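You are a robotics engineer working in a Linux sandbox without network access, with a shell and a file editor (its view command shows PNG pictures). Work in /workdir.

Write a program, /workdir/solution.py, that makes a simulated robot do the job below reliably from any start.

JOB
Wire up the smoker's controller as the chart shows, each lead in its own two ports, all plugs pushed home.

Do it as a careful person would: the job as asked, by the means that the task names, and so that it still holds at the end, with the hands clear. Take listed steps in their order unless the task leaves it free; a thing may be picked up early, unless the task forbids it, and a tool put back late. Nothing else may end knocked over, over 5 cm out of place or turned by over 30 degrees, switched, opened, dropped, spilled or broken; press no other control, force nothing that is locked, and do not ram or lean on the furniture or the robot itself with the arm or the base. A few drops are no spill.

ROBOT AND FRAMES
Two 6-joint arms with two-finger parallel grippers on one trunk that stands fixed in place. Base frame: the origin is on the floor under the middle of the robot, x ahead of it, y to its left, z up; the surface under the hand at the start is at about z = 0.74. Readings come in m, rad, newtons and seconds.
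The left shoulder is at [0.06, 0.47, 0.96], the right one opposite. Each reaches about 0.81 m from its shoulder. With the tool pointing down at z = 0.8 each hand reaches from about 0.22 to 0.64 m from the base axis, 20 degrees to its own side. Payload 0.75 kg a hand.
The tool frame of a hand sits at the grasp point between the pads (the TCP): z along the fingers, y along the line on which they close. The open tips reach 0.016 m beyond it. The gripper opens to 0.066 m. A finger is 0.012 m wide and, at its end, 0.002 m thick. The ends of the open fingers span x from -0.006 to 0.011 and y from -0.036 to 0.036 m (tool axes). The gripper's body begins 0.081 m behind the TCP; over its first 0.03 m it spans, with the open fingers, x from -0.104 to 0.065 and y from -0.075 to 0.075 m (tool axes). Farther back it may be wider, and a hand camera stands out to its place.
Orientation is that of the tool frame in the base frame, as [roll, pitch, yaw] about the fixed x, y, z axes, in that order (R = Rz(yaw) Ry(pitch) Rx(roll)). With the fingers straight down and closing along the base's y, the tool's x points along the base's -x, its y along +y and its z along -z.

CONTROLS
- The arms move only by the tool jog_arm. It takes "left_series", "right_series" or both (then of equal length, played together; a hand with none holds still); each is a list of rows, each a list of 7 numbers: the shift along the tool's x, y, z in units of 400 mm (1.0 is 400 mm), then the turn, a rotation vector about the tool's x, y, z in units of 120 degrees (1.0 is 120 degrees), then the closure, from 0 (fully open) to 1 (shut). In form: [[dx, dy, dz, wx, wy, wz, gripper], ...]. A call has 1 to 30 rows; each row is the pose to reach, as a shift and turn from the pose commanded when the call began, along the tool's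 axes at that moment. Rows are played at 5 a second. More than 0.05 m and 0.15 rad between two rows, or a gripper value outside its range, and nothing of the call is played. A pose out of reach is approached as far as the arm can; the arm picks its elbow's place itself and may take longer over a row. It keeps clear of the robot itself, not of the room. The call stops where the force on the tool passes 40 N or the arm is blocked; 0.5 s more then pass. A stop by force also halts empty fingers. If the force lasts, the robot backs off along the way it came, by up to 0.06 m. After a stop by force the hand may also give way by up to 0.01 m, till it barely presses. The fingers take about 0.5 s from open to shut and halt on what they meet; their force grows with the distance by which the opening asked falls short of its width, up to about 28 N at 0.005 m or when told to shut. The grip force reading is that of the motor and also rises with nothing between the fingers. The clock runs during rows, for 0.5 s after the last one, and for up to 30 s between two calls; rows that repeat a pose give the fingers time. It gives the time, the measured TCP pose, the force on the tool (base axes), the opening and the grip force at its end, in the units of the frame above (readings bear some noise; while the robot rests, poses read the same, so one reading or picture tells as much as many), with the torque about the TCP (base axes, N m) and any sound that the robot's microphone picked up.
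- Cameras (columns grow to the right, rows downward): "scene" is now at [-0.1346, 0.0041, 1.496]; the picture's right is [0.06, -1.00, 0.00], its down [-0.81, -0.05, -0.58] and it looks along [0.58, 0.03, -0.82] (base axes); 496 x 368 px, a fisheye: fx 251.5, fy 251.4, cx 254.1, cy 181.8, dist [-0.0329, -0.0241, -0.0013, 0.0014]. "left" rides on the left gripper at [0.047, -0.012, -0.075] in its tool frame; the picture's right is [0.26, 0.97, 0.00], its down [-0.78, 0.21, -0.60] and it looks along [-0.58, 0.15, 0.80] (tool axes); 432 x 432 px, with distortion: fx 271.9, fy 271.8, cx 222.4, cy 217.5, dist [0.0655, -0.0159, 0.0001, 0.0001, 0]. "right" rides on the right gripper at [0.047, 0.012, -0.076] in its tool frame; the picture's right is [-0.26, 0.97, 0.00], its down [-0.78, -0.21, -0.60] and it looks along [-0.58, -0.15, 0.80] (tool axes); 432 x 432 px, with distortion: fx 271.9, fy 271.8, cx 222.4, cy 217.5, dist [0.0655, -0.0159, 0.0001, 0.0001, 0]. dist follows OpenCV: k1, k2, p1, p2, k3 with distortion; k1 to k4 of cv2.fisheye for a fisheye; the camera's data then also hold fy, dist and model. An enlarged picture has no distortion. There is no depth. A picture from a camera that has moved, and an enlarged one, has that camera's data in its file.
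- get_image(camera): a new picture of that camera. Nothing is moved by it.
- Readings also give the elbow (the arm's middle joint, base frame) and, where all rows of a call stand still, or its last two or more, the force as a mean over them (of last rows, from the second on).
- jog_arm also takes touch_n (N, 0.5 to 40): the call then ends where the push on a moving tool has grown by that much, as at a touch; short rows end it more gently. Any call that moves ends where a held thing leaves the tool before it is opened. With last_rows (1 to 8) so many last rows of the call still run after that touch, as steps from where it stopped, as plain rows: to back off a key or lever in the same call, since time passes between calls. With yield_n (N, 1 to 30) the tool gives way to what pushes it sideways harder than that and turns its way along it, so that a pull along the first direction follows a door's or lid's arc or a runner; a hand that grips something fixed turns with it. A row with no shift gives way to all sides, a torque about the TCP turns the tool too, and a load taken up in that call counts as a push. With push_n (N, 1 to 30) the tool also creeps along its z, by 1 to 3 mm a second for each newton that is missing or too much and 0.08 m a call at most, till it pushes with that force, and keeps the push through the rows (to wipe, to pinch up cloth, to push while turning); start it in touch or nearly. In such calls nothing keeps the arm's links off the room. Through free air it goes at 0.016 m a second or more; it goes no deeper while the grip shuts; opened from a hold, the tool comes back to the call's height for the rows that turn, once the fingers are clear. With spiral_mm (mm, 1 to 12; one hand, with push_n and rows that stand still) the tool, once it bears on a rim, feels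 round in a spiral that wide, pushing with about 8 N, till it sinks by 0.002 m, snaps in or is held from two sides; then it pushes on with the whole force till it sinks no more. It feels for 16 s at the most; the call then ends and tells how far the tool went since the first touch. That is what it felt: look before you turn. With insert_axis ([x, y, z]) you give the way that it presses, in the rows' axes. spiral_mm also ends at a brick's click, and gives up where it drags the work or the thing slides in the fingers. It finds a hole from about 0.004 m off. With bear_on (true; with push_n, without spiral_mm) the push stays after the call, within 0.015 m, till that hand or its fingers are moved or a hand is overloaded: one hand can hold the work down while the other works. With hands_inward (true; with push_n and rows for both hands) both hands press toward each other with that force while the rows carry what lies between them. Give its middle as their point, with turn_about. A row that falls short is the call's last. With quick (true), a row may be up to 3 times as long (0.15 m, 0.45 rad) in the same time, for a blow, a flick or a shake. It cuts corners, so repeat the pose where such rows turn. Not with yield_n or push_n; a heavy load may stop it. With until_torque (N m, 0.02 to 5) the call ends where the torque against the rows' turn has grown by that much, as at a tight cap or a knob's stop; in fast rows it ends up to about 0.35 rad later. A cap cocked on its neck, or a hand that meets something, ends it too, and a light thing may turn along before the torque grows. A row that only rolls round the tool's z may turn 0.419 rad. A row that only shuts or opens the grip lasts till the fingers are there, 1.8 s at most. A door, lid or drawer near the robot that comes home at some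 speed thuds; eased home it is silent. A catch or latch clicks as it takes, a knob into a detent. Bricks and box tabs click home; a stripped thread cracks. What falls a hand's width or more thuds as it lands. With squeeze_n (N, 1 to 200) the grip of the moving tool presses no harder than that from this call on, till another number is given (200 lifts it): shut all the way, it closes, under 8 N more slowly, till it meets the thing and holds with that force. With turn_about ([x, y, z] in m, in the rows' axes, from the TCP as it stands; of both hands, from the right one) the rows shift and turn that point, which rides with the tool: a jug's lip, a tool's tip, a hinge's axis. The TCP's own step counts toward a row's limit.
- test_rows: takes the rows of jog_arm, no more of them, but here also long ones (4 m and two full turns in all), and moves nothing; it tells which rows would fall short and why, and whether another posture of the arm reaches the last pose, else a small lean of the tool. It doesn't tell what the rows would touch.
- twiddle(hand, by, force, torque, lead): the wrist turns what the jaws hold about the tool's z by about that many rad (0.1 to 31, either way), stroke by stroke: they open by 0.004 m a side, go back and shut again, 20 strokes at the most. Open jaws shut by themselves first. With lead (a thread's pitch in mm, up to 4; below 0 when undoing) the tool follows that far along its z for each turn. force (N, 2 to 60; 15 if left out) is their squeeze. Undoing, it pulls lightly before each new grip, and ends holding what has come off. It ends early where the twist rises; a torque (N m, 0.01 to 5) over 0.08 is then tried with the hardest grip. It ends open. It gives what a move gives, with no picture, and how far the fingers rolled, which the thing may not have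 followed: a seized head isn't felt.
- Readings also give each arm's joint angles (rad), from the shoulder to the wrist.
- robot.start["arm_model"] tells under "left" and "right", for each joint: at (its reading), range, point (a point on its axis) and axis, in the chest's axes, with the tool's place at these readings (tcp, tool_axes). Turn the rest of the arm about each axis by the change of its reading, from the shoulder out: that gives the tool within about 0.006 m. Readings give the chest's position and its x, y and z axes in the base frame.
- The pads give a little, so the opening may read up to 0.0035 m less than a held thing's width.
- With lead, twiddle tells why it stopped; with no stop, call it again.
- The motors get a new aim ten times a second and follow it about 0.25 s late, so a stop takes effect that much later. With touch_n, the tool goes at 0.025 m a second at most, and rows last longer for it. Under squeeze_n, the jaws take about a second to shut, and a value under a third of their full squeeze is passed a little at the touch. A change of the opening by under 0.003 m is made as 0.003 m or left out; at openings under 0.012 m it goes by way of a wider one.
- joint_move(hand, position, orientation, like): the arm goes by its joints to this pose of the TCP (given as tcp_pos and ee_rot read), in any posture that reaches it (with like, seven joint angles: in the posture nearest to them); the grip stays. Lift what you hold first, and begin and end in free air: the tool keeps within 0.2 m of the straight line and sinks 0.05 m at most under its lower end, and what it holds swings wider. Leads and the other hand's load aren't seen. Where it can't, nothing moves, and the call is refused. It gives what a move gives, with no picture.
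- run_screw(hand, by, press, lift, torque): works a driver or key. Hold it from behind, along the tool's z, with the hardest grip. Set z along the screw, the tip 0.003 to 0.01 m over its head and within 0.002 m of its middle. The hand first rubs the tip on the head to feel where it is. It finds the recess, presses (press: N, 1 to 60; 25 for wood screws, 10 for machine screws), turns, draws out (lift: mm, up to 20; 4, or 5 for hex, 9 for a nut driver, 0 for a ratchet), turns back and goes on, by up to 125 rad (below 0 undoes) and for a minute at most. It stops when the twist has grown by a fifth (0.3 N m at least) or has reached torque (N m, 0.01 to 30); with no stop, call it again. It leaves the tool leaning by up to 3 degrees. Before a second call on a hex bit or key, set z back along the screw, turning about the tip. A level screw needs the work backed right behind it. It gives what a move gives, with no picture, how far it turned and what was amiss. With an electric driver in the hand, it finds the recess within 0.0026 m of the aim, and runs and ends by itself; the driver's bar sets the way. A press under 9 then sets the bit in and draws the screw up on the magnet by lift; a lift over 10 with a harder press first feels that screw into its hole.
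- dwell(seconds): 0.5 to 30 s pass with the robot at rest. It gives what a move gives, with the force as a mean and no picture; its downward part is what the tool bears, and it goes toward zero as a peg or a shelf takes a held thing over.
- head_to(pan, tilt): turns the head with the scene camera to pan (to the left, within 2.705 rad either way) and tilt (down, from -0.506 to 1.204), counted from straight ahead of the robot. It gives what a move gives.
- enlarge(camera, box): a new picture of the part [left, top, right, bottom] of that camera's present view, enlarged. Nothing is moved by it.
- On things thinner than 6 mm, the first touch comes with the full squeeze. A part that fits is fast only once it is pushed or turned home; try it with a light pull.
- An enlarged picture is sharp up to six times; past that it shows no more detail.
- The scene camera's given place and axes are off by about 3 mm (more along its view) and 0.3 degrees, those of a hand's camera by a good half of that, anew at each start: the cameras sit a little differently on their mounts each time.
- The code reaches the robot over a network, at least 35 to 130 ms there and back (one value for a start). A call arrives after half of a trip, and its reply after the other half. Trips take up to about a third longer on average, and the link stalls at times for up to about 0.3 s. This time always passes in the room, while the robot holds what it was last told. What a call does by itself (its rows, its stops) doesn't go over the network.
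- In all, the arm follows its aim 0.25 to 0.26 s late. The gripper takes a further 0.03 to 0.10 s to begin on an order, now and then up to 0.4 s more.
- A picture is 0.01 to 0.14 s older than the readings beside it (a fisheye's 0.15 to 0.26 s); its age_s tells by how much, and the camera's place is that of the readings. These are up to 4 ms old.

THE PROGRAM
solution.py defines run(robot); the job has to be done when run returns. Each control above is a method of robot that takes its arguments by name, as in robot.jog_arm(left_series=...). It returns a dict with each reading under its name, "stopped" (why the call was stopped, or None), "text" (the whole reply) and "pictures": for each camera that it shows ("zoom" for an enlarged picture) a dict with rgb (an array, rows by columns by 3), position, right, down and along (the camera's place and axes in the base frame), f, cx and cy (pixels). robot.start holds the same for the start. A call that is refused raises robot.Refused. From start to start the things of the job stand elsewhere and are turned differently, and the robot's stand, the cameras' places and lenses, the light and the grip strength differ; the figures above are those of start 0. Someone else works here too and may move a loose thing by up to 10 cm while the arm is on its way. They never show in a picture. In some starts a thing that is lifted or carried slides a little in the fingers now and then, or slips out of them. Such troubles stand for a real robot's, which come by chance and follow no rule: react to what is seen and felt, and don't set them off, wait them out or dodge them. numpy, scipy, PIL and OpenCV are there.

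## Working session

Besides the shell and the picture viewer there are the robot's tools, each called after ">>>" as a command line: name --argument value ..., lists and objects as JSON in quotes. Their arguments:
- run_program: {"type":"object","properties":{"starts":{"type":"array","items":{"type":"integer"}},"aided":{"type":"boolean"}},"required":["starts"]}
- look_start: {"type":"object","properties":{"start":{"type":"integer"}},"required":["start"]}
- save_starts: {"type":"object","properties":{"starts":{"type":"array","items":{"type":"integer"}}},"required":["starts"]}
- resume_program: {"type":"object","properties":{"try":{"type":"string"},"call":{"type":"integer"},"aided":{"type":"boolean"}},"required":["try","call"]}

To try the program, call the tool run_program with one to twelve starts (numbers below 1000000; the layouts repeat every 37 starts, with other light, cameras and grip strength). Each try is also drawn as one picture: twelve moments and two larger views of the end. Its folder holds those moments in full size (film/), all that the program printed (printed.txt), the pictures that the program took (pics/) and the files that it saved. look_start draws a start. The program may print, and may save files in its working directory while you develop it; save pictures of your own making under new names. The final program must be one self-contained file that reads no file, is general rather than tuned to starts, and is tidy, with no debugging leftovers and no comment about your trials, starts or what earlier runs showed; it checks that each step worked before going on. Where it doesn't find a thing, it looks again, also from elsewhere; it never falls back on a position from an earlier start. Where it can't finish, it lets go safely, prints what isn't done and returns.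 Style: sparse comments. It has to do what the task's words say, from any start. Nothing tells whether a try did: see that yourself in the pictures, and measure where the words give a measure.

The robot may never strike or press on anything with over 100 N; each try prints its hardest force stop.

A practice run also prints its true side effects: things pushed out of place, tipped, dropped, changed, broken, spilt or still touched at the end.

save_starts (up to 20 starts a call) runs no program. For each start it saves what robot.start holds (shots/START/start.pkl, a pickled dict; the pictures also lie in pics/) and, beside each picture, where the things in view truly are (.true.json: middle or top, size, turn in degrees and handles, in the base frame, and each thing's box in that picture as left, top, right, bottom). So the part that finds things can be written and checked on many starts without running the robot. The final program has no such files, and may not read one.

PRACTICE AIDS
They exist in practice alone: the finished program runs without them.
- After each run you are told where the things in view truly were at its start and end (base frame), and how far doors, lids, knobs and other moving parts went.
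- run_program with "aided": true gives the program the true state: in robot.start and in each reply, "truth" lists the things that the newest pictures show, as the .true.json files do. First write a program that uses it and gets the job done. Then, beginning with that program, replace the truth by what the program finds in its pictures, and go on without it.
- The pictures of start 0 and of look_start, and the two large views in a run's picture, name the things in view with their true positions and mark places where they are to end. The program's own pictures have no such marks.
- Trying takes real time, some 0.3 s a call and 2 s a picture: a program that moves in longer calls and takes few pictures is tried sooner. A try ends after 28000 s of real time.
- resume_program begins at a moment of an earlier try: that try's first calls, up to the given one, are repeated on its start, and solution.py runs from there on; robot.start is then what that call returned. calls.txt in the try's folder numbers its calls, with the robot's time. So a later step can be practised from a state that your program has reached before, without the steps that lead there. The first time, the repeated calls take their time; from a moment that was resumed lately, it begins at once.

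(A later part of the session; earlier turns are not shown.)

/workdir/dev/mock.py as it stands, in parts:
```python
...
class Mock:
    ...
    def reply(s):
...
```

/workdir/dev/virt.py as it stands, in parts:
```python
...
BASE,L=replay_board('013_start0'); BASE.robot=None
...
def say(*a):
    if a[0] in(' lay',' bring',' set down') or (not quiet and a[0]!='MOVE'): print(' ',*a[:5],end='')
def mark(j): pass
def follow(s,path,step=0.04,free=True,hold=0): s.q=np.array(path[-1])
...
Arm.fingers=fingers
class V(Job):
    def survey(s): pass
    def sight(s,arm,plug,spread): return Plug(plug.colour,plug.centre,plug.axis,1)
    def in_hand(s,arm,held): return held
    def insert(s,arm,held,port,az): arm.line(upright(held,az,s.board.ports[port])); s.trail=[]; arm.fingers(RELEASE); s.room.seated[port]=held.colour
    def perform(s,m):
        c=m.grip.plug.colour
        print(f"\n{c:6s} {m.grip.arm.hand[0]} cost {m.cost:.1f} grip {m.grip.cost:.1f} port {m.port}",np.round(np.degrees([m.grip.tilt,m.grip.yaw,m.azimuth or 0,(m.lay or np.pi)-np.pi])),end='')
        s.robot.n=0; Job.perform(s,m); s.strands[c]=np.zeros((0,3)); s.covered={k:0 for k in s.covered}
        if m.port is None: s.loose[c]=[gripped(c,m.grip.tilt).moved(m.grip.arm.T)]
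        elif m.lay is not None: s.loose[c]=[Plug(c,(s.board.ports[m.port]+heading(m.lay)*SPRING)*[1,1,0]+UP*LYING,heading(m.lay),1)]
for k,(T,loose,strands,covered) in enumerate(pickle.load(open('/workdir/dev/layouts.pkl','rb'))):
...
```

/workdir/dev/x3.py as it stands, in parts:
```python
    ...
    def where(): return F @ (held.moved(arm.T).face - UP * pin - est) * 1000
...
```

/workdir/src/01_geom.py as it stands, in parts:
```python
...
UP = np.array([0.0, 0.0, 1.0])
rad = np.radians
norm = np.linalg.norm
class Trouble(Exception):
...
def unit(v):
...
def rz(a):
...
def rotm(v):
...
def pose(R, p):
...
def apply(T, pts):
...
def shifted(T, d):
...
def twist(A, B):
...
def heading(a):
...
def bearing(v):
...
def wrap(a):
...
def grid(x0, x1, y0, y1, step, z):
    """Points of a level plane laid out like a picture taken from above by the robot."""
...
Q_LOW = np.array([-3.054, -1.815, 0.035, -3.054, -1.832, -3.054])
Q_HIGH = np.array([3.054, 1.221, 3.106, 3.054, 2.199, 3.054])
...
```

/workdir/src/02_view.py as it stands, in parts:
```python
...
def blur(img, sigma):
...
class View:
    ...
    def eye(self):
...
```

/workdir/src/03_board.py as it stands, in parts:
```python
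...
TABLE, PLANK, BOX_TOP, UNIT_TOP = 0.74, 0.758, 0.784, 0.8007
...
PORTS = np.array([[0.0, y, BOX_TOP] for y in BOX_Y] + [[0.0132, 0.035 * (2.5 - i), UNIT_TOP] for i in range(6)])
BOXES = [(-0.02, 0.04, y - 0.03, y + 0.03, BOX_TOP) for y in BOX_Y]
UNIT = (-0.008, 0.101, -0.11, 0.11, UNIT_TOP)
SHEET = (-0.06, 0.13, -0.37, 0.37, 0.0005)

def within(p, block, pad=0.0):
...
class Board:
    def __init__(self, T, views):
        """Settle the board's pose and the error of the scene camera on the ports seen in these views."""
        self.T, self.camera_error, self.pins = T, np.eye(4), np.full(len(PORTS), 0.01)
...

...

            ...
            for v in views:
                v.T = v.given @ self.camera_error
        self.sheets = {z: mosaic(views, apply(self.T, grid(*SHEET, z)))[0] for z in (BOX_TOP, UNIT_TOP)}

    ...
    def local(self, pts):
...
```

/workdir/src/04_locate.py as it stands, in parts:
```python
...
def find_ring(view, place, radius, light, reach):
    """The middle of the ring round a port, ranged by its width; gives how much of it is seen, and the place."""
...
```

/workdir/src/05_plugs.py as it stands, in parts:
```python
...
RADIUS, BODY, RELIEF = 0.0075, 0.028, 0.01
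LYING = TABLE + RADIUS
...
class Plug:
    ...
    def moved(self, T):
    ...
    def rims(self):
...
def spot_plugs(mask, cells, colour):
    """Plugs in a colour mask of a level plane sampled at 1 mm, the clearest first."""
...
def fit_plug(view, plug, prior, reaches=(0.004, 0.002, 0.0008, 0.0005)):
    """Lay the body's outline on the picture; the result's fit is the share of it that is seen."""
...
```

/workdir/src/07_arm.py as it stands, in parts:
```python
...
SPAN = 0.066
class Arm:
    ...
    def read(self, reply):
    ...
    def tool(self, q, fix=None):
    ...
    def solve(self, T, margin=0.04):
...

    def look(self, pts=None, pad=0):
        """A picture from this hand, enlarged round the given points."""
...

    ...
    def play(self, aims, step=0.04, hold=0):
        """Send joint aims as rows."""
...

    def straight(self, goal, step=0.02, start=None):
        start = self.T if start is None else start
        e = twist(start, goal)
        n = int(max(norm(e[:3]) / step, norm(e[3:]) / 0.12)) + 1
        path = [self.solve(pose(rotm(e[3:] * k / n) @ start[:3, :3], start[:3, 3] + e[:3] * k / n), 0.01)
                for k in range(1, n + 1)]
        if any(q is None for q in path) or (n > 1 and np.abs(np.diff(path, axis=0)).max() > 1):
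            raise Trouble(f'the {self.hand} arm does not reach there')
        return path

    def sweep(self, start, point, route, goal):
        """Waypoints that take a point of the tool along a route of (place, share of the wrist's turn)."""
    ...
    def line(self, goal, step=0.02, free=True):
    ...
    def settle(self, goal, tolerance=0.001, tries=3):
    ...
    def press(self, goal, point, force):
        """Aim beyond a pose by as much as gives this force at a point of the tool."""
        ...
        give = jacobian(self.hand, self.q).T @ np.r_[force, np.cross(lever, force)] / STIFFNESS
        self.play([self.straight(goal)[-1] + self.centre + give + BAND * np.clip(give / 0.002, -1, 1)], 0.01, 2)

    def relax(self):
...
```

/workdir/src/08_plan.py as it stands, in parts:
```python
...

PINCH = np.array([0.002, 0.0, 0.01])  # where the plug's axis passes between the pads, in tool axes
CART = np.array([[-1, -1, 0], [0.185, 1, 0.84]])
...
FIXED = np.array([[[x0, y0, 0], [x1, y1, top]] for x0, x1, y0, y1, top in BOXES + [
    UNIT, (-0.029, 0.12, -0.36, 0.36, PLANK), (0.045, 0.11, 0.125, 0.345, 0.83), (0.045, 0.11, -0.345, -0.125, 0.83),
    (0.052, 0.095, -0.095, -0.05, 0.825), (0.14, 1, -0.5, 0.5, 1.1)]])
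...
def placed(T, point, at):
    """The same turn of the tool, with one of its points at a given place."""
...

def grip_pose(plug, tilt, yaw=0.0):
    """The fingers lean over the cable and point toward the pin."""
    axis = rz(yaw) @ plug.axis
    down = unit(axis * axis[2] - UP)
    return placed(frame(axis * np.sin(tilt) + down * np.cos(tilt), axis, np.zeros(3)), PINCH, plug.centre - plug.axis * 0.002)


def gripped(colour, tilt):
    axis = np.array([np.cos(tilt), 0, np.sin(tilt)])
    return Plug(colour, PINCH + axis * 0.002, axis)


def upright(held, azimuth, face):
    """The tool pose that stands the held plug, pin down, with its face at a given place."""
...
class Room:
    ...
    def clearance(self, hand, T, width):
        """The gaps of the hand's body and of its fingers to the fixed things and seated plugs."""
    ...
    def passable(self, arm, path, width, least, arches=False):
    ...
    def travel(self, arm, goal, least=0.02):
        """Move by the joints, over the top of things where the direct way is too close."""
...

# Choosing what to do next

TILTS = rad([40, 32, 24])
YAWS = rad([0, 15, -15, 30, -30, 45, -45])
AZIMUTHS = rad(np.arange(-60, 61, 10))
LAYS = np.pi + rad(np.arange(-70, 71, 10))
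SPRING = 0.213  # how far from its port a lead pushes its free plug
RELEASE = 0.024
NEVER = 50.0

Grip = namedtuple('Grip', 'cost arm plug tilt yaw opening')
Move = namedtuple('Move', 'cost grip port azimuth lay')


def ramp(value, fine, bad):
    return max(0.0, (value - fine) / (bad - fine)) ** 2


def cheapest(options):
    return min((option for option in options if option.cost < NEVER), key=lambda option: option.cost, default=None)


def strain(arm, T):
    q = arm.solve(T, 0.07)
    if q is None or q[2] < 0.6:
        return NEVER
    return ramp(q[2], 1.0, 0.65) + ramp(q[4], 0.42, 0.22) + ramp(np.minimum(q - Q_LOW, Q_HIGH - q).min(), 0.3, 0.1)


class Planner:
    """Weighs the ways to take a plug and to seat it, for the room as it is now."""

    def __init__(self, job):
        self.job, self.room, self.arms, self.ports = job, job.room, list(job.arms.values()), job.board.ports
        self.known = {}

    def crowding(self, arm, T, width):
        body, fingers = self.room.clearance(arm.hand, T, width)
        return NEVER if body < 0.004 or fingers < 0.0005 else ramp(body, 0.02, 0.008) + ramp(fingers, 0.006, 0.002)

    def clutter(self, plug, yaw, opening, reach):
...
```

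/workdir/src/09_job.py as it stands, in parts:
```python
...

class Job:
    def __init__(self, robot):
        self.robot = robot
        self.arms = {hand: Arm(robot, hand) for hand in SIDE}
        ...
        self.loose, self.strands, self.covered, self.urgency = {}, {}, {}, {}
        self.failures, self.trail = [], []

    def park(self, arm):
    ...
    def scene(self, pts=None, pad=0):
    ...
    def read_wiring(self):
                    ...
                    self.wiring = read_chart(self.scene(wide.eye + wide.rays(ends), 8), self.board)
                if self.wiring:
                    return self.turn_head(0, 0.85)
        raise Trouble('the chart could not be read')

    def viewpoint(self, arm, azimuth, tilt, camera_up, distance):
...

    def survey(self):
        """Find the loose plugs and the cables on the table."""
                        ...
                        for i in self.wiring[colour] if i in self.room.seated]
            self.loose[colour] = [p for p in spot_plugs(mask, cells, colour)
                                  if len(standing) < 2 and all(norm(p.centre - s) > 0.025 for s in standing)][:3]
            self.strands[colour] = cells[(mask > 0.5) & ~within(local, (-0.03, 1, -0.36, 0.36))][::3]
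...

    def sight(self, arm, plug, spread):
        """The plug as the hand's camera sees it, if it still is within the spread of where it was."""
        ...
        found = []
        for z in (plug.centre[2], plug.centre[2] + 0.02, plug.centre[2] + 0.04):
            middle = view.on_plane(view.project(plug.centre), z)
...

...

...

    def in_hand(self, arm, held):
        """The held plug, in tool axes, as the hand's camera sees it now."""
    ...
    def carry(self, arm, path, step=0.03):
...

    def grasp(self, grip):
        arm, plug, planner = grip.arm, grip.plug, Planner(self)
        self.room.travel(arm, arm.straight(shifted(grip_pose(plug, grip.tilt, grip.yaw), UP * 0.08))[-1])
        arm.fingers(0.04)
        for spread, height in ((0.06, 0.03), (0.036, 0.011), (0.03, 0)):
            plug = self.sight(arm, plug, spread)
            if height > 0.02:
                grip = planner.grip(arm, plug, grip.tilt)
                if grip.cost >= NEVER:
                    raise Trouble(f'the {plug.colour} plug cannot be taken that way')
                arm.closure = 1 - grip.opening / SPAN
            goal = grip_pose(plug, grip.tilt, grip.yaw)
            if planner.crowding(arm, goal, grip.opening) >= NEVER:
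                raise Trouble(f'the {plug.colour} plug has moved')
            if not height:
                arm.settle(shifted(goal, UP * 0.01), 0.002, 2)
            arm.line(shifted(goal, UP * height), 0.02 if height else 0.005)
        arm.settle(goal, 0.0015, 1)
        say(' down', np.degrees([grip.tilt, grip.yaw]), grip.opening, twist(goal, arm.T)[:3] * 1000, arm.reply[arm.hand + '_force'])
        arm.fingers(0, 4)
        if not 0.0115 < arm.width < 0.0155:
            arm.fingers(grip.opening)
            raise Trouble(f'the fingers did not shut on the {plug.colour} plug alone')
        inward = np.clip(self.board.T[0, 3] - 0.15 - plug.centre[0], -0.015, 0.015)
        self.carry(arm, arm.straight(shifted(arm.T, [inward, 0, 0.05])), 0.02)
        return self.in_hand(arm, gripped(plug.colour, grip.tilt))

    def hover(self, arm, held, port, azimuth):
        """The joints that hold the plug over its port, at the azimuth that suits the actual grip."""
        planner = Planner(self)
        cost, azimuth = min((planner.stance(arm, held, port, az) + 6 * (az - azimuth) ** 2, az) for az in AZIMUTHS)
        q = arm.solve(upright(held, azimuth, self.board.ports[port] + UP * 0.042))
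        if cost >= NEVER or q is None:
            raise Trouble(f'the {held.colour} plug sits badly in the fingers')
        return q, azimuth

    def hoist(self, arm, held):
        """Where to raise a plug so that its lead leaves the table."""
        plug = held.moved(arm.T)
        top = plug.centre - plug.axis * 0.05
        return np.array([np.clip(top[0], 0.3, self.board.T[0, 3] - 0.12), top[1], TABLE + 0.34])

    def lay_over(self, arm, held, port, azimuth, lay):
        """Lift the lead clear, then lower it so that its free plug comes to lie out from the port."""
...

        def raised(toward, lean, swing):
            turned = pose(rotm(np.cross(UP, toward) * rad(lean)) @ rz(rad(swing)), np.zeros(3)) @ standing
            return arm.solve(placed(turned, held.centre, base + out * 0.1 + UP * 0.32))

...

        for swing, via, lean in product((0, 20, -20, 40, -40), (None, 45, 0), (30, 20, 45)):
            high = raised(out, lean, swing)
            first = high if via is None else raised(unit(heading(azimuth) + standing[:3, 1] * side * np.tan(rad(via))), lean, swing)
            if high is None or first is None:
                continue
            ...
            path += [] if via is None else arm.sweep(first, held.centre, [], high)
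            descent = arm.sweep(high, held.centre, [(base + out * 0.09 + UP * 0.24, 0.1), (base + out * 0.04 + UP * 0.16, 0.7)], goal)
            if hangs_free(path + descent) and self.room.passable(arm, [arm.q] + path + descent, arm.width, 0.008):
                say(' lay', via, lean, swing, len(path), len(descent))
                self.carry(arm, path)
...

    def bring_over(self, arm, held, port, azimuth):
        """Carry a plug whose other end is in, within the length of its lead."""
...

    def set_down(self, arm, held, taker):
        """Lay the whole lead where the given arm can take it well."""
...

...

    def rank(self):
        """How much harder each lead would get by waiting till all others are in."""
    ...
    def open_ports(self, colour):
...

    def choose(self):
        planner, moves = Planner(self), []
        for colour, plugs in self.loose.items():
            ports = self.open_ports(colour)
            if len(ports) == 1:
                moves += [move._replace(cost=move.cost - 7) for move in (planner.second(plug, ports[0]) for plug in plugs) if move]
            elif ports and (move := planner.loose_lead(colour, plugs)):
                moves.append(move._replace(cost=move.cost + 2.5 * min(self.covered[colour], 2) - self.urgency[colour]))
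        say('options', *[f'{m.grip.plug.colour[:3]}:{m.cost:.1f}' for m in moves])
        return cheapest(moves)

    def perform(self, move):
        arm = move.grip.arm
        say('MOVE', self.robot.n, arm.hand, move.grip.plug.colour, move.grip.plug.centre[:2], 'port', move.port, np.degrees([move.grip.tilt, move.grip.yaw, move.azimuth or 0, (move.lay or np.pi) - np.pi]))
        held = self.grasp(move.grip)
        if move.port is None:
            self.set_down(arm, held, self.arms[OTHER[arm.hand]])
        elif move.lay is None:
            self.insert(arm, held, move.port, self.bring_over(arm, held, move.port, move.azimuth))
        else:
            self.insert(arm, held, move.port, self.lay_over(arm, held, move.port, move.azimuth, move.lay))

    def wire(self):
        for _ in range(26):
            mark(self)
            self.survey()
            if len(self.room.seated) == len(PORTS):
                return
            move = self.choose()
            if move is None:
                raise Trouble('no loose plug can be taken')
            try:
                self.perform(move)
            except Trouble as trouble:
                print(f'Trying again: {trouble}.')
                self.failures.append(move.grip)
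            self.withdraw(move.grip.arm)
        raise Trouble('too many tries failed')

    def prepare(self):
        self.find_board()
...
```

View /workdir/pics/m.png

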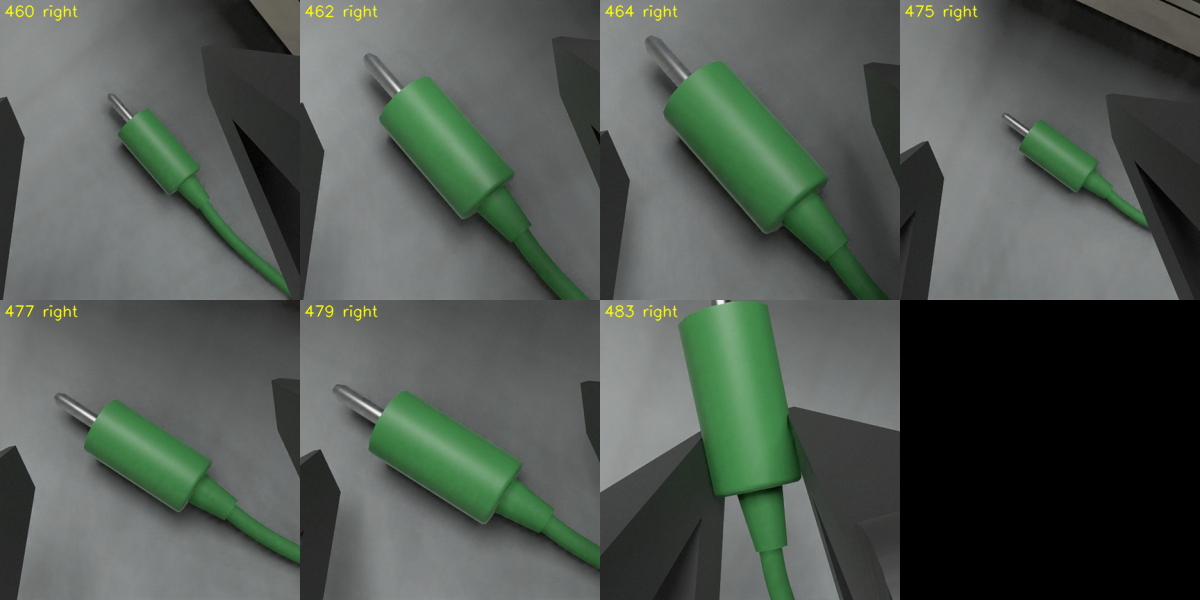

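```bash
cd /workdir; python3 - <<'E'
s=open('src/08_plan.py').read()
def rep(a,b):
    global s
    assert s.count(a)==1,(a,s.count(a))
    s=s.replace(a,b)
rep("PINCH = np.array([0.002, 0.0, 0.01])","PINCH = np.array([0.002, 0.0, 0.0105])")
rep('''def grip_pose(plug, tilt, yaw=0.0):
    """The fingers lean over the cable and point toward the pin."""
    axis = rz(yaw) @ plug.axis
''','''def grip_pose(plug, tilt, yaw=0.0, flip=1):
    """The fingers lean over the cable and point toward the pin; flipped, the other way round."""
    axis = flip * rz(yaw) @ plug.axis
''')
rep('''def gripped(colour, tilt):
    axis = np.array([np.cos(tilt), 0, np.sin(tilt)])
''','''def gripped(colour, tilt, flip=1):
    axis = flip * np.array([np.cos(tilt), 0, np.sin(tilt)])
''')
s=s[:s.index('# Choosing what to do next')]+'''# Choosing what to do next

TILTS = rad([40, 32, 24])
YAWS = rad([0, 15, -15, 30, -30, 45, -45])
AZIMUTHS = rad(np.arange(-60, 61, 10))
LAYS = np.pi + rad(np.arange(-70, 71, 10))
SPRING = 0.213  # how far from its port a lead lets its free plug lie
RELEASE = 0.024
NEVER = 50.0

Grip = namedtuple('Grip', 'cost arm plug tilt yaw flip opening')
Move = namedtuple('Move', 'cost grip port azimuth lay')


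def ramp(value, fine, bad):
    return max(0.0, (value - fine) / (bad - fine)) ** 2


def cheapest(options):
    return min((option for option in options if option and option.cost < NEVER), key=lambda option: option.cost, default=None)


def price(option):
    return option.cost if option else NEVER


def strain(arm, T):
    q = arm.solve(T, 0.07)
    if q is None or q[2] < 0.6:
        return NEVER
    return ramp(q[2], 1.0, 0.65) + ramp(q[4], 0.42, 0.22) + ramp(np.minimum(q - Q_LOW, Q_HIGH - q).min(), 0.3, 0.1)


class Planner:
    """Weighs the ways to take a plug and to seat it, for the room as it is now."""

    def __init__(self, job):
        self.job, self.room, self.arms, self.ports = job, job.room, list(job.arms.values()), job.board.ports
        self.known = {}

    def crowding(self, arm, T, width, spare=0.0):
        body, fingers = self.room.clearance(arm.hand, T, width)
        if body - spare < 0.004 or fingers < 0.0002:
            return NEVER
        return ramp(body - spare, 0.02, 0.008) + ramp(fingers, 0.006, 0.002)

    def clutter(self, plug, yaw, opening, reach):
        """How much the other leads lie in the way of the fingertips."""
        pts = np.vstack([pts for colour, pts in self.job.strands.items() if colour != plug.colour] + [np.ones(3) * 9])
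        ahead, aside = ((pts - plug.centre) @ rz(bearing(plug.axis) + yaw))[:, :2].T
        off = np.hypot(np.maximum(np.abs(ahead + 0.003) - 0.009, 0), np.maximum(np.abs(aside) - opening / 2 - 0.003, 0))
        return ramp(off.min(), reach, 0)

    def grip(self, arm, plug, tilt, flip=1, foreseen=False, spare=0.004):
        best = Grip(NEVER, arm, plug, tilt, 0.0, flip, 0.0)
        for yaw in YAWS[:5] if foreseen else YAWS:
            T = grip_pose(plug, tilt, yaw, flip)
            base = (yaw / rad(24)) ** 2 + self.job.setbacks(arm, plug, tilt, yaw)
            if base < best.cost:
                base += strain(arm, T) + strain(arm, shifted(T, UP * 0.08))
            for room, risk in ((0.0095, 0), (0.004, 0.6))[:1 if foreseen else 2]:
                opening = 2 * (RADIUS / np.cos(yaw) + 0.005 * abs(np.tan(yaw)) + room)
                if base + risk < best.cost:
                    clutter = 2 * self.clutter(plug, yaw, opening, 0.03) if foreseen else 3 * self.clutter(plug, yaw, opening, 0.007)
                    cost = base + risk + clutter + self.crowding(arm, T, opening, spare)
                    best = min(best, Grip(cost, arm, plug, tilt, yaw, flip, opening), key=price)
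        return best

    def stance(self, arm, held, port, azimuth):
        T = upright(held, azimuth, self.ports[port])
        cost = strain(arm, T) + strain(arm, shifted(T, [-0.03, 0, 0.05])) + 0.5 * azimuth ** 2
        return cost + self.crowding(arm, T, RELEASE) if cost < NEVER else NEVER

    def stances(self, arm, tilt, port):
        key = arm.hand, tilt, port
        if key not in self.known:
            costs = [self.stance(arm, gripped(None, tilt), port, azimuth) for azimuth in AZIMUTHS]
            self.known[key] = np.array(costs) + ramp(tilt, rad(40), rad(24))
        return self.known[key]

    def second(self, plug, port, foreseen=False):
        """The best way to bring the free plug of a lead that has one end in."""
        moves = []
        for arm, tilt in product(self.arms, TILTS):
            costs = self.stances(arm, tilt, port)
            if costs.min() < price(cheapest(moves)):
                grip = self.grip(arm, plug, tilt, 1, foreseen)
                moves.append(Move(grip.cost + costs.min(), grip, port, AZIMUTHS[costs.argmin()], None))
        return cheapest(moves)

    def laid_out(self, colour, port, lay, reach=SPRING):
        return Plug(colour, (self.ports[port] + heading(lay) * reach) * [1, 1, 0] + UP * LYING, heading(lay))

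    def outlook(self, colour, port, other):
        """The cost of the second end, for each direction in which the free plug may be laid."""
        if (colour, port) not in self.known:
            costs = [min(price(self.second(self.laid_out(colour, port, lay), other, True)), 14) for lay in LAYS]
            costs = np.convolve(np.pad(costs, 1, constant_values=14), [0.25, 0.5, 0.25], 'valid')
            self.known[colour, port] = costs + [ramp(abs(lay - np.pi), rad(40), rad(60)) for lay in LAYS]
        return self.known[colour, port]

    def first(self, grip):
        """The best port for this grip, and the way to lay the lead's other end."""
        colour, moves = grip.plug.colour, []
        apart = np.abs(wrap(LAYS[None, :] - AZIMUTHS[:, None] - np.pi))
        draped = np.where(apart < rad(25), NEVER, np.clip((rad(60) - apart) / rad(22), 0, None) ** 2)
        for port, other in (self.job.wiring[colour], self.job.wiring[colour][::-1]):
            stances = self.stances(grip.arm, grip.tilt, port)
            if grip.cost + stances.min() < NEVER:
                costs = stances[:, None] + draped + self.outlook(colour, port, other) + self.job.refusals(grip.arm, port)
                i, j = np.unravel_index(costs.argmin(), costs.shape)
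                moves.append(Move(grip.cost + costs[i, j], grip, port, AZIMUTHS[i], LAYS[j]))
        return cheapest(moves)

    def fresh(self, arm, colour):
        """The cost of a lead that lies well for this arm."""
        return price(cheapest(self.first(Grip(0, arm, gripped(colour, tilt), tilt, 0, 1, 0)) for tilt in TILTS))

    def good_places(self, colour):
        """Ways for a plug of this lead to lie, each with the cost of what is left to do from there."""
        if colour not in self.known:
            places, front, ports = [], self.ports[0, 0], self.job.open_ports(colour)
            if len(ports) == 1:
                port = sum(self.job.wiring[colour]) - ports[0]
                tried = [plug for plug in self.job.shifts if plug.colour == colour]
                for lay, cost in zip(LAYS, self.outlook(colour, port, ports[0])):
                    plug = self.laid_out(colour, port, lay, SPRING + 0.012 + 0.008 * min(len(tried), 2))
                    places.append((cost + sum(plug.axis @ other.axis > 0.96 for other in tried), plug))
            for taker in self.arms if len(ports) == 2 else ():
                cost = self.fresh(taker, colour)
                for x, y, turn in product((0.11, 0.15, 0.19), np.arange(-0.3, 0.31, 0.05), rad([70, 90, 110, -70, -90, -110])):
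                    plug = Plug(colour, [front - x, y, LYING], heading(turn))
                    tail = plug.centre - plug.axis * 0.33
                    if cost < NEVER and abs(tail[0] - front + 0.15) < 0.06 and abs(tail[1]) < 0.45:
                        places.append((cost + strain(taker, grip_pose(plug, TILTS[0])) + 3 * self.clutter(plug, 0, 0.034, 0.025), plug))
            self.known[colour] = sorted(places, key=lambda place: place[0])
        return self.known[colour]

    def resting_place(self, arm, held, flip):
        """Where this arm should lay the held plug; gives the cost and the tool's pose."""
        best = NEVER, None
        for cost, plug in self.good_places(held.colour):
            T = placed(grip_pose(plug, np.arcsin(flip * held.axis[2]), 0, flip), held.centre, plug.centre)
            if cost < best[0]:
                cost += strain(arm, T) + strain(arm, shifted(T, UP * 0.05))
            if cost < best[0]:
                best = min(best, (cost + self.crowding(arm, T, 0.03, 0.004), T), key=lambda place: place[0])
        return best

    def shift(self, plug):
        """The best way to lay a plug anew, with whatever grip it allows."""
        moves = []
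        for arm, tilt, flip in product(self.arms, rad([20, 0, 40, -20, -35]), (1, -1)):
            grip = self.grip(arm, plug, tilt, flip)
            extra = 3 + ramp(tilt, 0, rad(-35)) + 0.3 * (flip < 0)
            if grip.cost + extra < price(cheapest(moves)):
                cost = self.resting_place(arm, gripped(plug.colour, tilt, flip), flip)[0]
                moves.append(Move(grip.cost + extra + cost, grip, None, None, None))
        return cheapest(moves)

    def next_step(self, plugs, ports):
        """The best move with one of these plugs of a lead, whose open ports are given."""
        if len(ports) == 1:
            moves = [self.second(plug, ports[0]) for plug in plugs]
        else:
            moves = [self.first(self.grip(arm, plug, tilt)) for arm, plug, tilt in product(self.arms, plugs, TILTS)]
        if price(cheapest(moves)) > 3.3:
            moves += [self.shift(plug) for plug in plugs]
        return cheapest(moves)

    def retake(self, port, anew):
        """The best way to take a seated plug, to push it in again or to lay its lead anew."""
        colour, moves = self.room.seated.pop(port), []
        for arm, tilt in product(self.arms, TILTS):
            costs = self.stances(arm, tilt, port)
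            grip = Grip(costs.min(), arm, Plug(colour, self.ports[port] + UP * BODY / 2, -UP), tilt, AZIMUTHS[costs.argmin()], 1, RELEASE)
            moves.append(self.first(grip) if anew else Move(grip.cost, grip, port, grip.yaw, None))
        self.room.seated[port] = colour
        return cheapest(moves)
'''
open('src/08_plan.py','w').write(s)

s=open('src/09_job.py').read()
rep("""        self.failures, self.trail = [], []
""","""        self.failures, self.shifts, self.trail, self.doubted = [], [], [], set()
""")
rep("""            self.loose[colour] = [p for p in spot_plugs(mask, cells, colour)
""","""            self.loose[colour] = [self.rested(views[1], p) for p in spot_plugs(mask, cells, colour)
""")
rep('''    def survey(self):''','''    def rested(self, view, plug):
        """Raise a plug along the line of sight to whatever it lies on."""
        for block in [UNIT, *BOXES, BASE]:
            centre = view.eye + (plug.centre - view.eye) * (block[4] + RADIUS - view.eye[2]) / (plug.centre[2] - view.eye[2])
            if within(self.board.local(centre), block):
                return Plug(plug.colour, centre, plug.axis, plug.fit - 0.1)
        return plug

    def survey(self):''')
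rep("for z in (plug.centre[2], plug.centre[2] + 0.02, plug.centre[2] + 0.04):","for z in np.unique(np.maximum(plug.centre[2] + np.array([-0.02, 0, 0.02, 0.04]), min(plug.centre[2], LYING))):")
a=s.index("    def grasp(self, grip):"); b=s.index("    def hoist(")
s=s[:a]+'''    def grasp(self, grip):
        arm, plug, planner = grip.arm, grip.plug, Planner(self)
        self.room.travel(arm, arm.reach(shifted(grip_pose(plug, grip.tilt, grip.yaw, grip.flip), UP * 0.08)))
        arm.fingers(0.04)
        for spread, height in ((0.06, 0.03), (0.036, 0.011), (0.03, 0)):
            plug = self.sight(arm, plug, spread)
            if height > 0.02:
                grip = planner.grip(arm, plug, grip.tilt, grip.flip, spare=0.001)
                if grip.cost >= NEVER:
                    raise Trouble(f'the {plug.colour} plug cannot be taken that way')
                arm.closure = 1 - grip.opening / SPAN
            goal = grip_pose(plug, grip.tilt, grip.yaw, grip.flip)
            if planner.crowding(arm, shifted(goal, UP * 0.002), grip.opening - 0.003, -0.002) >= NEVER:
                raise Trouble(f'the {plug.colour} plug has moved')
            if not height:
                arm.settle(shifted(goal, UP * 0.01), 0.002, 2)
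            arm.line(shifted(goal, UP * height), 0.02 if height else 0.005)
        arm.settle(goal, 0.0015, 1)
        say(' down', np.degrees([grip.tilt, grip.yaw]), grip.opening, twist(goal, arm.T)[:3] * 1000, arm.reply[arm.hand + '_force'])
        self.pinch(arm, plug.colour, grip.opening)
        inward = np.clip(self.board.T[0, 3] - 0.15 - plug.centre[0], -0.015, 0.015)
        self.carry(arm, arm.straight(shifted(arm.T, [inward, 0, 0.05])), 0.02)
        return self.in_hand(arm, gripped(plug.colour, grip.tilt, grip.flip))

    def pinch(self, arm, colour, opening):
        arm.fingers(0, 4)
        if not 0.0115 < arm.width < 0.0155:
            arm.fingers(opening)
            raise Trouble(f'the fingers did not shut on the {colour} plug alone')

    def unplug(self, grip):
        """Take a seated plug and draw it out."""
        arm, azimuth, held = grip.arm, grip.yaw, gripped(grip.plug.colour, grip.tilt)
        port = int(norm(self.board.ports - grip.plug.face, axis=1).argmin())
        plug, T = grip.plug, upright(held, azimuth, grip.plug.face)
        self.room.travel(arm, arm.reach(shifted(T, -T[:3, 2] * 0.06)), 0.012)
        arm.fingers(RELEASE + 0.004)
        for back in (0.035, 0.018, 0):
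            plug = self.standing(arm, plug)
            goal = shifted(upright(held, azimuth, plug.face), -T[:3, 2] * back)
            arm.line(goal, 0.01)
        arm.settle(goal, 0.0015, 1)
        self.pinch(arm, plug.colour, RELEASE)
        start = arm.T
        for force in (8, 14, 20, 26):
            arm.press(shifted(start, UP * 0.014), held.centre, UP * force)
            say(' pull', force, twist(start, arm.T)[:3] * 1000, arm.reply[arm.hand + '_force'], arm.width, arm.heard)
            if arm.T[2, 3] > start[2, 3] + 0.014:
                break
        arm.line(shifted(start, UP * 0.03), free=False)
        held = self.in_hand(arm, held)
        del self.room.seated[port]
        self.doubted.discard(port)
        arm.line(shifted(start, [-AHEAD, 0, 0.042]))
        return held

    def standing(self, arm, plug):
        """A seated plug as the hand's camera sees it."""
        view = arm.look(plug.rims(), 30)
        u, v = view.T[:3, 0], view.T[:3, 1]

        def erect(p):
            return np.r_[(p.centre - plug.centre) / 0.008, p.axis[:2] / 0.03]

        fits = [fit_plug(view, Plug(plug.colour, plug.centre + d * 0.005, -UP), erect) for d in (0 * u, u, -u, v, -v)]
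        seen = max(fits, key=lambda p: p.fit)
        say(' stands', seen.fit, (seen.face - plug.face) * 1000)
        if seen.fit < 0.3:
            raise Trouble(f'the {plug.colour} plug is not seen in its port')
        return seen

    def hover(self, arm, held, port, azimuth):
        """The joints that hold the plug in front of its port, at the azimuth that suits the actual grip."""
        planner = Planner(self)
        cost, azimuth = min((planner.stance(arm, held, port, az) + 6 * (az - azimuth) ** 2, az) for az in AZIMUTHS)
        if cost >= NEVER:
            raise Trouble(f'the {held.colour} plug sits badly in the fingers')
        return arm.reach(upright(held, azimuth, self.board.ports[port] + [-AHEAD, 0, 0.042])), azimuth

'''+s[b:]
rep("""        def raised(toward, lean, swing):""","""        def raised(toward, lean, swing, reach):""")
rep("base + out * 0.1 + UP * 0.32))","base + out * reach + UP * 0.32))")
rep("""        for swing, via, lean in product((0, 20, -20, 40, -40), (None, 45, 0), (30, 20, 45)):
            high = raised(out, lean, swing)
            first = high if via is None else raised(unit(heading(azimuth) + standing[:3, 1] * side * np.tan(rad(via))), lean, swing)
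""","""        for reach, swing, via, lean in product((0.17, 0.13, 0.09), (0, 20, -20, 40, -40), (None, 45, 0), (30, 20, 45)):
            high = first = raised(out, lean, swing, reach)
            if via is not None:
                first = raised(unit(heading(azimuth) + standing[:3, 1] * side * np.tan(rad(via))), lean, swing, reach)
""")
rep("[(base + out * 0.09 + UP * 0.24, 0.1), (base + out * 0.04 + UP * 0.16, 0.7)]","[(base + out * 0.9 * reach + UP * 0.24, 0.1), (base + out * 0.55 * reach + UP * 0.16, 0.7)]")
rep("say(' lay', via, lean, swing,","say(' lay', via, lean, swing, reach,")
a=s.index("    def set_down("); b=s.index("    def rank(")
s=s[:a]+'''    def set_down(self, arm, held, flip):
        """Lay a plug where it can be taken well; a loose lead is lifted clear on the way."""
        cost, T = Planner(self).resting_place(arm, held, flip)
        if cost >= NEVER:
            raise Trouble(f'no place was found for the {held.colour} plug')
        plug, here = held.moved(T), held.moved(arm.T).centre
        if len(self.open_ports(held.colour)) == 2:
            routes = [[(self.hoist(arm, held), 0.6), (plug.centre - plug.axis * 0.17 + UP * 0.32, 1),
                       (plug.centre - plug.axis * 0.07 + UP * 0.16, 1)]]
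        else:
            middle = (here + plug.centre) * [0.5, 0.5, 0] + UP * max(here[2], LYING + 0.05)
            routes = [[(middle + UP * lift, share)] for lift in (0, 0.04, 0.08) for share in (0.5, 0.1, 0.9)]
        for route in routes:
            path = arm.sweep(arm.q, held.centre, route, arm.reach(shifted(T, UP * 0.04)))
            if self.room.passable(arm, [arm.q] + path, arm.width, 0.008):
                say(' set down', cost, plug.centre, plug.axis)
                self.carry(arm, path, 0.022)
                arm.line(shifted(T, UP * 0.001), 0.01)
                arm.fingers(0.03)
                return self.shifts.append(plug)
        raise Trouble(f'no way was found to move the {held.colour} plug')

    def see_mouth(self, arm, port, mouth, reach):
        """The port's place as this arm, in its present posture, has to aim at it; None if it is hidden."""
        view = arm.look(mouth + (reach + 0.006) * np.array([[1, 0, 0], [-1, 0, 0], [0, 1, 0], [0, -1, 0]]), 12)
        radius = (0.00259 if self.board.pins[port] > 0.012 else 0.0036) * (0.986 if port >= 6 else 1.015)
        fit, seen = find_ring(view, mouth, radius, port >= 6, reach)
        say(' ring', fit, (seen - self.board.ports[port]) * 1000)
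        return seen if fit > 0.55 and norm(seen - mouth) < 1.5 * reach else None

    def push(self, arm, held, azimuth, mouth, pin):
        """Push ever harder while the pin sinks; tells whether the plug snapped home, and the pin's depth."""
        heard, spot = '', mouth
        for force, needed in ((7, 0.001), (11, 0.003), (15, 0.004), (19, 0.005), (24, 0)):
            proud = held.moved(arm.T).face[2] - mouth[2]
            arm.press(upright(held, azimuth, spot + UP * max(proud - 0.002, 0)), held.centre, -UP * force)
            heard += arm.heard
            face = held.moved(arm.T).face
            depth = pin + mouth[2] - face[2]
            say('  push', force, (face - mouth) * 1000, arm.reply[arm.hand + '_force'], arm.heard)
            if 'snap' in heard or not needed < depth < pin + 0.004:
                break
            spot = face * [1, 1, 0] + UP * mouth[2]
        arm.relax()
        return 'snap' in heard + arm.heard, depth

    def enter(self, arm, held, port, azimuth):
        """Come in low, under other leads, and dab the pin on the likeliest spots till it goes in."""
        pin, mouth = self.board.pins[port], self.board.ports[port]
        for aside in (0, 0.015, -0.015):
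            if aside:
                arm.line(upright(held, azimuth, mouth + [-AHEAD, aside, 0.036]))
            if (seen := self.see_mouth(arm, port, mouth, 0.012)) is not None:
                mouth = seen
                break
        arm.line(upright(held, azimuth, mouth + [-AHEAD, 0, pin + 0.006]))
        spots = grid(-0.005, 0.005, -0.005, 0.005, 0.0005, 0)
        odds = 1 / (1 + (norm(spots, axis=2) / 0.0015) ** 2) ** 2

        def tip():
            plug = held.moved(arm.T)
            return plug.face + plug.axis * pin - mouth

        for dab in range(12):
            aim = spots.reshape(-1, 3)[blur(odds, 2).argmax()]
            arm.line(upright(held, azimuth, mouth + aim + UP * (pin + 0.007)), 0.012)
            if dab % 2 == 0:
                seen, held = self.see_mouth(arm, port, mouth, 0.008), self.in_hand(arm, held)
                mouth = mouth if seen is None else seen
            above = upright(held, azimuth, mouth + aim + UP * (pin + 0.003))
            arm.line(above)
            if norm((tip() - aim)[:2]) > 0.0012:
                arm.line(above)
            arm.line(shifted(above, -UP * 0.006), 0.003, free=False)
            say(' dab', aim[:2] * 1000, tip() * 1000)
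            if norm((tip() - aim)[:2]) < 0.003 or tip()[2] < -0.002:
                snapped, depth = self.push(arm, held, azimuth, mouth + aim, pin)
                if depth > 0.004 and not snapped:
                    held = self.in_hand(arm, held)
                if snapped or tip()[2] < -0.004:
                    return held, mouth, snapped
            odds *= 1 - 0.8 * np.exp(-(norm((spots - tip())[..., :2], axis=2) / 0.0014) ** 4)
            arm.line(shifted(arm.T, UP * (0.006 - min(tip()[2], 0))), free=False)
        raise Trouble(f'the {held.colour} plug does not enter its port')

    def insert(self, arm, held, port, azimuth):
        held = self.in_hand(arm, held)
        goal, azimuth = self.hover(arm, held, port, azimuth)
        if np.abs(goal - arm.q).max() > 0.1:
            self.carry(arm, arm.sweep(arm.q, held.centre, [], goal), 0.015)
        self.trail.append(arm.q)
        held, mouth, snapped = self.enter(arm, held, port, azimuth)
        self.trail, self.room.seated[port] = [], held.colour
        self.doubted.add(port)
        plug = held.moved(arm.T)
        arm.fingers(RELEASE)
        plug = self.standing(arm, plug)
        if not snapped and plug.face[2] - mouth[2] > 0.001:
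            by_shoulder = Plug(held.colour, PINCH + held.axis * (BODY / 2 + 0.007), held.axis)
            arm.settle(upright(by_shoulder, azimuth, plug.face))
            arm.fingers(0, 4)
            snapped = self.push(arm, by_shoulder, azimuth, plug.face * [1, 1, 0] + UP * mouth[2], self.board.pins[port])[0]
            arm.fingers(RELEASE)
            plug = self.standing(arm, plug)
        say(' seated', snapped, (plug.face - mouth) * 1000, plug.axis)
        if plug.face[2] - mouth[2] < (0.0022 if snapped else 0.001):
            self.doubted.discard(port)

    def withdraw(self, arm):
        """Put back whatever is still held, by the way it came, and take the hand out of the way."""
        trail, self.trail = self.trail, []
        if trail and arm.closure > 0.9 and arm.width > 0.004:
            arm.follow(trail[:0:-1] + [arm.reach(shifted(arm.tool(trail[0]), UP * 0.003))], 0.022)
        if arm.closure > 0.9:
            arm.fingers(RELEASE)
        back = -arm.T[:3, 2]
        for way in (back * 0.07, UP * 0.06, back * 0.03):
            q = arm.solve(shifted(arm.T, way))
            if arm.T[2, 3] < 0.9 and q is not None and self.room.passable(arm, [arm.q, q], arm.width, 0.004):
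                arm.line(shifted(arm.T, way), 0.015)
                break
        self.park(arm)

    def setbacks(self, arm, plug, tilt, yaw):
        """What doubt about this plug, and earlier failures with it, add to the cost of a grip."""
        cost = 2 * ramp(plug.fit, 0.8, 0.55) if plug.fit else 0
        for grip in (move.grip for move in self.failures):
            if grip.plug.colour == plug.colour and norm(grip.plug.centre - plug.centre) < 0.012:
                cost += 1 + 2 * (grip.arm is arm and grip.tilt == tilt) + (grip.arm is arm and grip.yaw == yaw)
        return cost

    def refusals(self, arm, port):
        return sum(move.grip.arm is arm and move.port == port for move in self.failures)

'''+s[b:]
a=s.index("    def choose(self):"); b=s.index("    def prepare(")
s=s[:a]+'''    def choose(self):
        planner, moves = Planner(self), []
        for port in self.doubted:
            if move := Planner(self).retake(port, len(self.open_ports(self.room.seated[port])) == 1):
                return move
        for colour, plugs in self.loose.items():
            ports = self.open_ports(colour)
            move = planner.next_step(plugs, ports) if ports else None
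            if len(ports) == 1:
                if price(move) > 12:
                    move = Planner(self).retake(sum(self.wiring[colour]) - ports[0], True) or move
                moves.append(move and move._replace(cost=move.cost - 9))
            elif move:
                moves.append(move._replace(cost=move.cost + 2.5 * min(self.covered[colour], 2) - self.urgency[colour]))
        say('options', *[f'{m.grip.plug.colour[:3]}:{m.cost:.1f}' for m in moves if m])
        return cheapest(moves)

    def perform(self, move):
        arm, seated = move.grip.arm, move.grip.plug.axis[2] < -0.99
        say('MOVE', self.robot.n, arm.hand, move.grip.plug.colour, move.grip.plug.centre[:2], 'port', move.port, np.degrees([move.grip.tilt, move.grip.yaw, move.azimuth or 0, (move.lay or np.pi) - np.pi]), move.grip.flip, 'UNPLUG' * int(seated))
        held = self.unplug(move.grip) if seated else self.grasp(move.grip)
        if move.port is None:
            self.set_down(arm, held, move.grip.flip)
        elif move.lay is not None:
            self.insert(arm, held, move.port, self.lay_over(arm, held, move.port, move.azimuth, move.lay))
        else:
            self.insert(arm, held, move.port, move.azimuth if seated else self.bring_over(arm, held, move.port, move.azimuth))

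    def inspect(self):
        """Look whether the seated plugs still stand in their ports, and how deep."""
        for y in (0.235, 0, -0.235):
            ports = [i for i in self.room.seated if abs(PORTS[i, 1] - y) < 0.12]
            view = self.scene(apply(self.board.T, [0, y, BOX_TOP + 0.02]), 40) if ports else None
            for i in ports:
                place = self.board.ports[i] + UP * BODY / 2

                def in_port(p):
                    return np.r_[(p.centre - place) / [0.0001, 0.001, 0.01], p.axis[:2] / 0.02]

                seen = max((fit_plug(view, Plug(self.room.seated[i], place + UP * z, -UP), in_port, (0.002, 0.001, 0.0005))
                            for z in (0, 0.004, 0.008)), key=lambda p: p.fit)
                self.heights = getattr(self, 'heights', {}); self.heights[i] = f'{i}:{seen.fit:.2f}/{(seen.centre[2] - place[2]) * 1000:.1f}'
        say('inspect', *getattr(self, 'heights', {}).values())

    def wire(self):
        for _ in range(36):
            mark(self)
            self.inspect()
            self.survey()
            if len(self.room.seated) == len(PORTS) and not self.doubted:
                return
            move = self.choose()
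            if move is None:
                raise Trouble('no loose plug can be taken')
            try:
                self.perform(move)
            except Trouble as trouble:
                print(f'Trying again: {trouble}.')
                self.failures.append(move)
            self.withdraw(move.grip.arm)
        raise Trouble('too many tries failed')

'''+s[b:]
rep("""

class Job:""","""AHEAD = 0.028  # a plug comes down this far in front of its port


class Job:""")
s=s.replace("0.205))AHEAD","0.205))\nAHEAD")
open('src/09_job.py','w').write(s)

s=open('src/07_arm.py').read()
rep('''    def look(self''','''    def reach(self, T):
        q = self.solve(T, 0.01)
        if q is None:
            raise Trouble(f'the {self.hand} arm does not reach there')
        return q

    def look(self''')
rep("""        path = [self.solve(pose(rotm(e[3:] * k / n) @ start[:3, :3], start[:3, 3] + e[:3] * k / n), 0.01)
                for k in range(1, n + 1)]
        if any(q is None for q in path) or (n > 1 and np.abs(np.diff(path, axis=0)).max() > 1):
            raise Trouble(f'the {self.hand} arm does not reach there')
""","""        path = [self.reach(pose(rotm(e[3:] * k / n) @ start[:3, :3], start[:3, 3] + e[:3] * k / n)) for k in range(1, n + 1)]
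        if n > 1 and np.abs(np.diff(path, axis=0)).max() > 1:
            raise Trouble(f'the {self.hand} wrist would have to swing round')
""")
rep("""    def straight(self, goal, step=0.02, start=None):
        start = self.T if start is None else start
""","""    def straight(self, goal, step=0.02):
        start = self.T
""")
rep("self.play([self.straight(goal)[-1] + self.centre","self.play([self.reach(goal) + self.centre")
open('src/07_arm.py','w').write(s)
s=open('src/03_board.py').read()
rep("SHEET = (","BASE = (-0.029, 0.12, -0.36, 0.36, PLANK)\nSHEET = (")
rep("""                v.T = v.given @ self.camera_error
        self.sheets""","""                v.T = v.given @ self.camera_error
        self.sheets""")
open('src/03_board.py','w').write(s)
s=open('src/08_plan.py').read()
rep("UNIT, (-0.029, 0.12, -0.36, 0.36, PLANK), ","UNIT, BASE, ")
open('src/08_plan.py','w').write(s)
s=open('src/09_job.py').read()
rep("""                if self.wiring:
                    return""","""                if self.wiring:
                    for box, port in self.wiring.values():
                        self.board.pins[port] = self.board.pins[box]
                    return""")
open('src/09_job.py','w').write(s)
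E
sed -n 1,8p src/09_job.py
python3 - <<'E'
s=open('/workdir/dev/virt.py').read()
s=s.replace("    def survey(s): pass\n","    def survey(s): pass\n    def inspect(s): pass\n")
s=s.replace("s.loose[c]=[gripped(c,m.grip.tilt).moved(m.grip.arm.T)]","s.loose[c]=[gripped(c,m.grip.tilt,m.grip.flip).moved(m.grip.arm.T)]")
s=s.replace("heading(m.lay)*SPRING)*[1,1,0]+UP*LYING,heading(m.lay),1)]","heading(m.lay+rng.normal()*0.2)*rng.uniform(.11,.22))*[1,1,0]+UP*LYING,heading(m.lay+rng.normal()*0.4),1)]")
s=s.replace("class V(Job):","rng=np.random.default_rng(0)\nclass V(Job):")
s=s.replace("print(' ',*a[:5],end='')","print(' ',*a[:(2 if a[0]==' set down' else 6)],end='')")
s=s.replace("(m.lay or np.pi)-np.pi])),end='')","(m.lay or np.pi)-np.pi])),m.grip.flip,end='')")
open('/workdir/dev/virt.py','w').write(s)
E
python3 dev/virt.py 0,8,11 q
```

```text
# The job

VIEWS = ((15, 38, True, 0.22), (55, 30, True, 0.2), (-15, 35, True, 0.21), (-40, 8, False, 0.2),
         (-30, 28, False, 0.19), (10, 15, False, 0.19), (-85, 35, True, 0.205))
AHEAD = 0.028  # a plug comes down this far in front of its port



== layout 0 [ 0.5057 -0.0404]
purple l cost 0.6 grip 0.1 port 2 [ 40.   0.  30. -30.] 1   lay None 30 0 0.17 30
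purple l cost -6.2 grip 1.6 port 9 [ 24.  15. -30.   0.] 1   bring 0.13 0.5 34
orange r cost 1.1 grip 0.0 port 6 [ 32.   0.  20. -40.] 1   lay None 30 20 0.17 30
orange l cost -7.6 grip 0.4 port 1 [ 24. -15.   0.   0.] 1   bring 0.13 0.5 38
blue   r cost 1.1 grip 0.1 port 10 [ 40.   0. -10.  50.] 1   lay None 30 0 0.17 30
blue   r cost -5.6 grip 0.0 port None [0. 0. 0. 0.] 1   set down 0.4011211631141208
blue   r cost -8.7 grip 0.3 port 5 [40.  0.  0.  0.] 1   bring 0.13 0.5 42
green  r cost 0.6 grip 0.1 port 4 [ 40.   0. -40.  20.] 1   lay None 45 0 0.17 38
green  r cost -8.8 grip 0.0 port 11 [32.  0.  0.  0.] 1   bring 0.13 0.5 32
red    l cost 1.3 grip 0.8 port 0 [ 32. -15.  20. -40.] 1   lay 45 30 0 0.17 40
red    l cost -6.4 grip 1.6 port 7 [ 24. -30. -10.   0.] 1   bring 0.13 0.5 32
yellow l cost 1.5 grip 0.5 port 8 [ 40.  15. -20.  40.] 1   lay None 30 -20 0.17 24
yellow r cost -8.0 grip 0.8 port 3 [32. 15.  0.  0.] 1   bring 0.13 0.5 38 21s
== layout 8 [0.4531 0.0082]
blue   r cost 0.4 grip 0.1 port 5 [ 40.   0. -20.  40.] 1   lay None 30 0 0.17 26
blue   r cost -7.3 grip 0.7 port 10 [ 24. -15.   0.   0.] 1   bring 0.13 0.5 28
red    l cost 0.5 grip 0.1 port 0 [ 40.   0.  20. -40.] 1   lay 45 30 0 0.17 35
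red    l cost -8.4 grip 0.4 port 7 [ 32. -15.   0.   0.] 1   bring 0.13 0.5 28
orange r cost 1.5 grip 0.0 port 6 [ 32.   0.  20. -40.] 1   lay None 30 40 0.13 22
orange l cost -5.3 grip 3.5 port 1 [ 32. -15.   0.   0.] 1   bring 0.13 0.5 40
yellow l cost 1.6 grip 0.0 port 8 [ 32.   0. -10.  50.] 1   lay None 20 0 0.17 26
yellow r cost -7.9 grip 0.1 port 3 [24.  0.  0.  0.] 1   bring 0.13 0.5 36
green  r cost 2.1 grip 1.6 port 4 [ 40.  15. -40.  20.] 1   lay None 30 -20 0.17 34
green  r cost -7.5 grip 0.5 port 11 [24. 15.  0.  0.] 1   bring 0.13 0.5 30
purple l cost 2.1 grip 1.7 port 2 [ 40. -30.  40. -20.] 1   lay None 45 0 0.17 36
purple l cost -7.3 grip 0.7 port 9 [ 24.   0. -10.   0.] 1   bring 0.13 0.5 28 23s
== layout 11 [ 0.553 -0.142]
red    l cost -2.1 grip 0.1 port 0 [ 40.   0.  20. -40.] 1   lay 45 30 0 0.17 36
red    l cost -5.8 grip 0.0 port 7 [ 32.   0. -40.   0.] 1   bring 0.13 0.5 24
green  r cost 0.6 grip 0.1 port 4 [ 40.   0.  40. -20.] 1   lay None 20 0 0.17 20
green  r cost -8.0 grip 0.0 port 11 [24.  0.  0.  0.] 1   bring 0.13 0.5 38
blue   r cost 1.0 grip 0.4 port 5 [ 32. -15. -20.  40.] 1   lay None 30 0 0.17 36
blue   r cost -7.0 grip 1.7 port 10 [ 32. -30.   0.   0.] 1   bring 0.13 0.5 36
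yellow r cost 1.7 grip 0.2 port 3 [ 24.   0. -40.  20.] 1   lay None 30 0 0.17 32
yellow r cost -8.7 grip 0.0 port 8 [32.  0.  0.  0.] 1   bring 0.13 0.5 32
purple l cost 2.0 grip 0.1 port 2 [ 40.   0. -20.  40.] 1   lay None 30 0 0.17 24
purple r cost -4.9 grip 3.1 port 9 [24. 30.  0.  0.] 1   bring 0.13 0.5 38
orange r cost 4.5 grip 0.0 port None [0. 0. 0. 0.] 1   set down 1.4981446186587302
orange l cost 1.5 grip 0.0 port 1 [ 40.   0.  20. -40.] 1   lay None 30 0 0.17 24
orange l cost -6.9 grip 0.4 port 6 [ 24.  15. -30.   0.] 1   bring 0.13 0.5 34 22s
```

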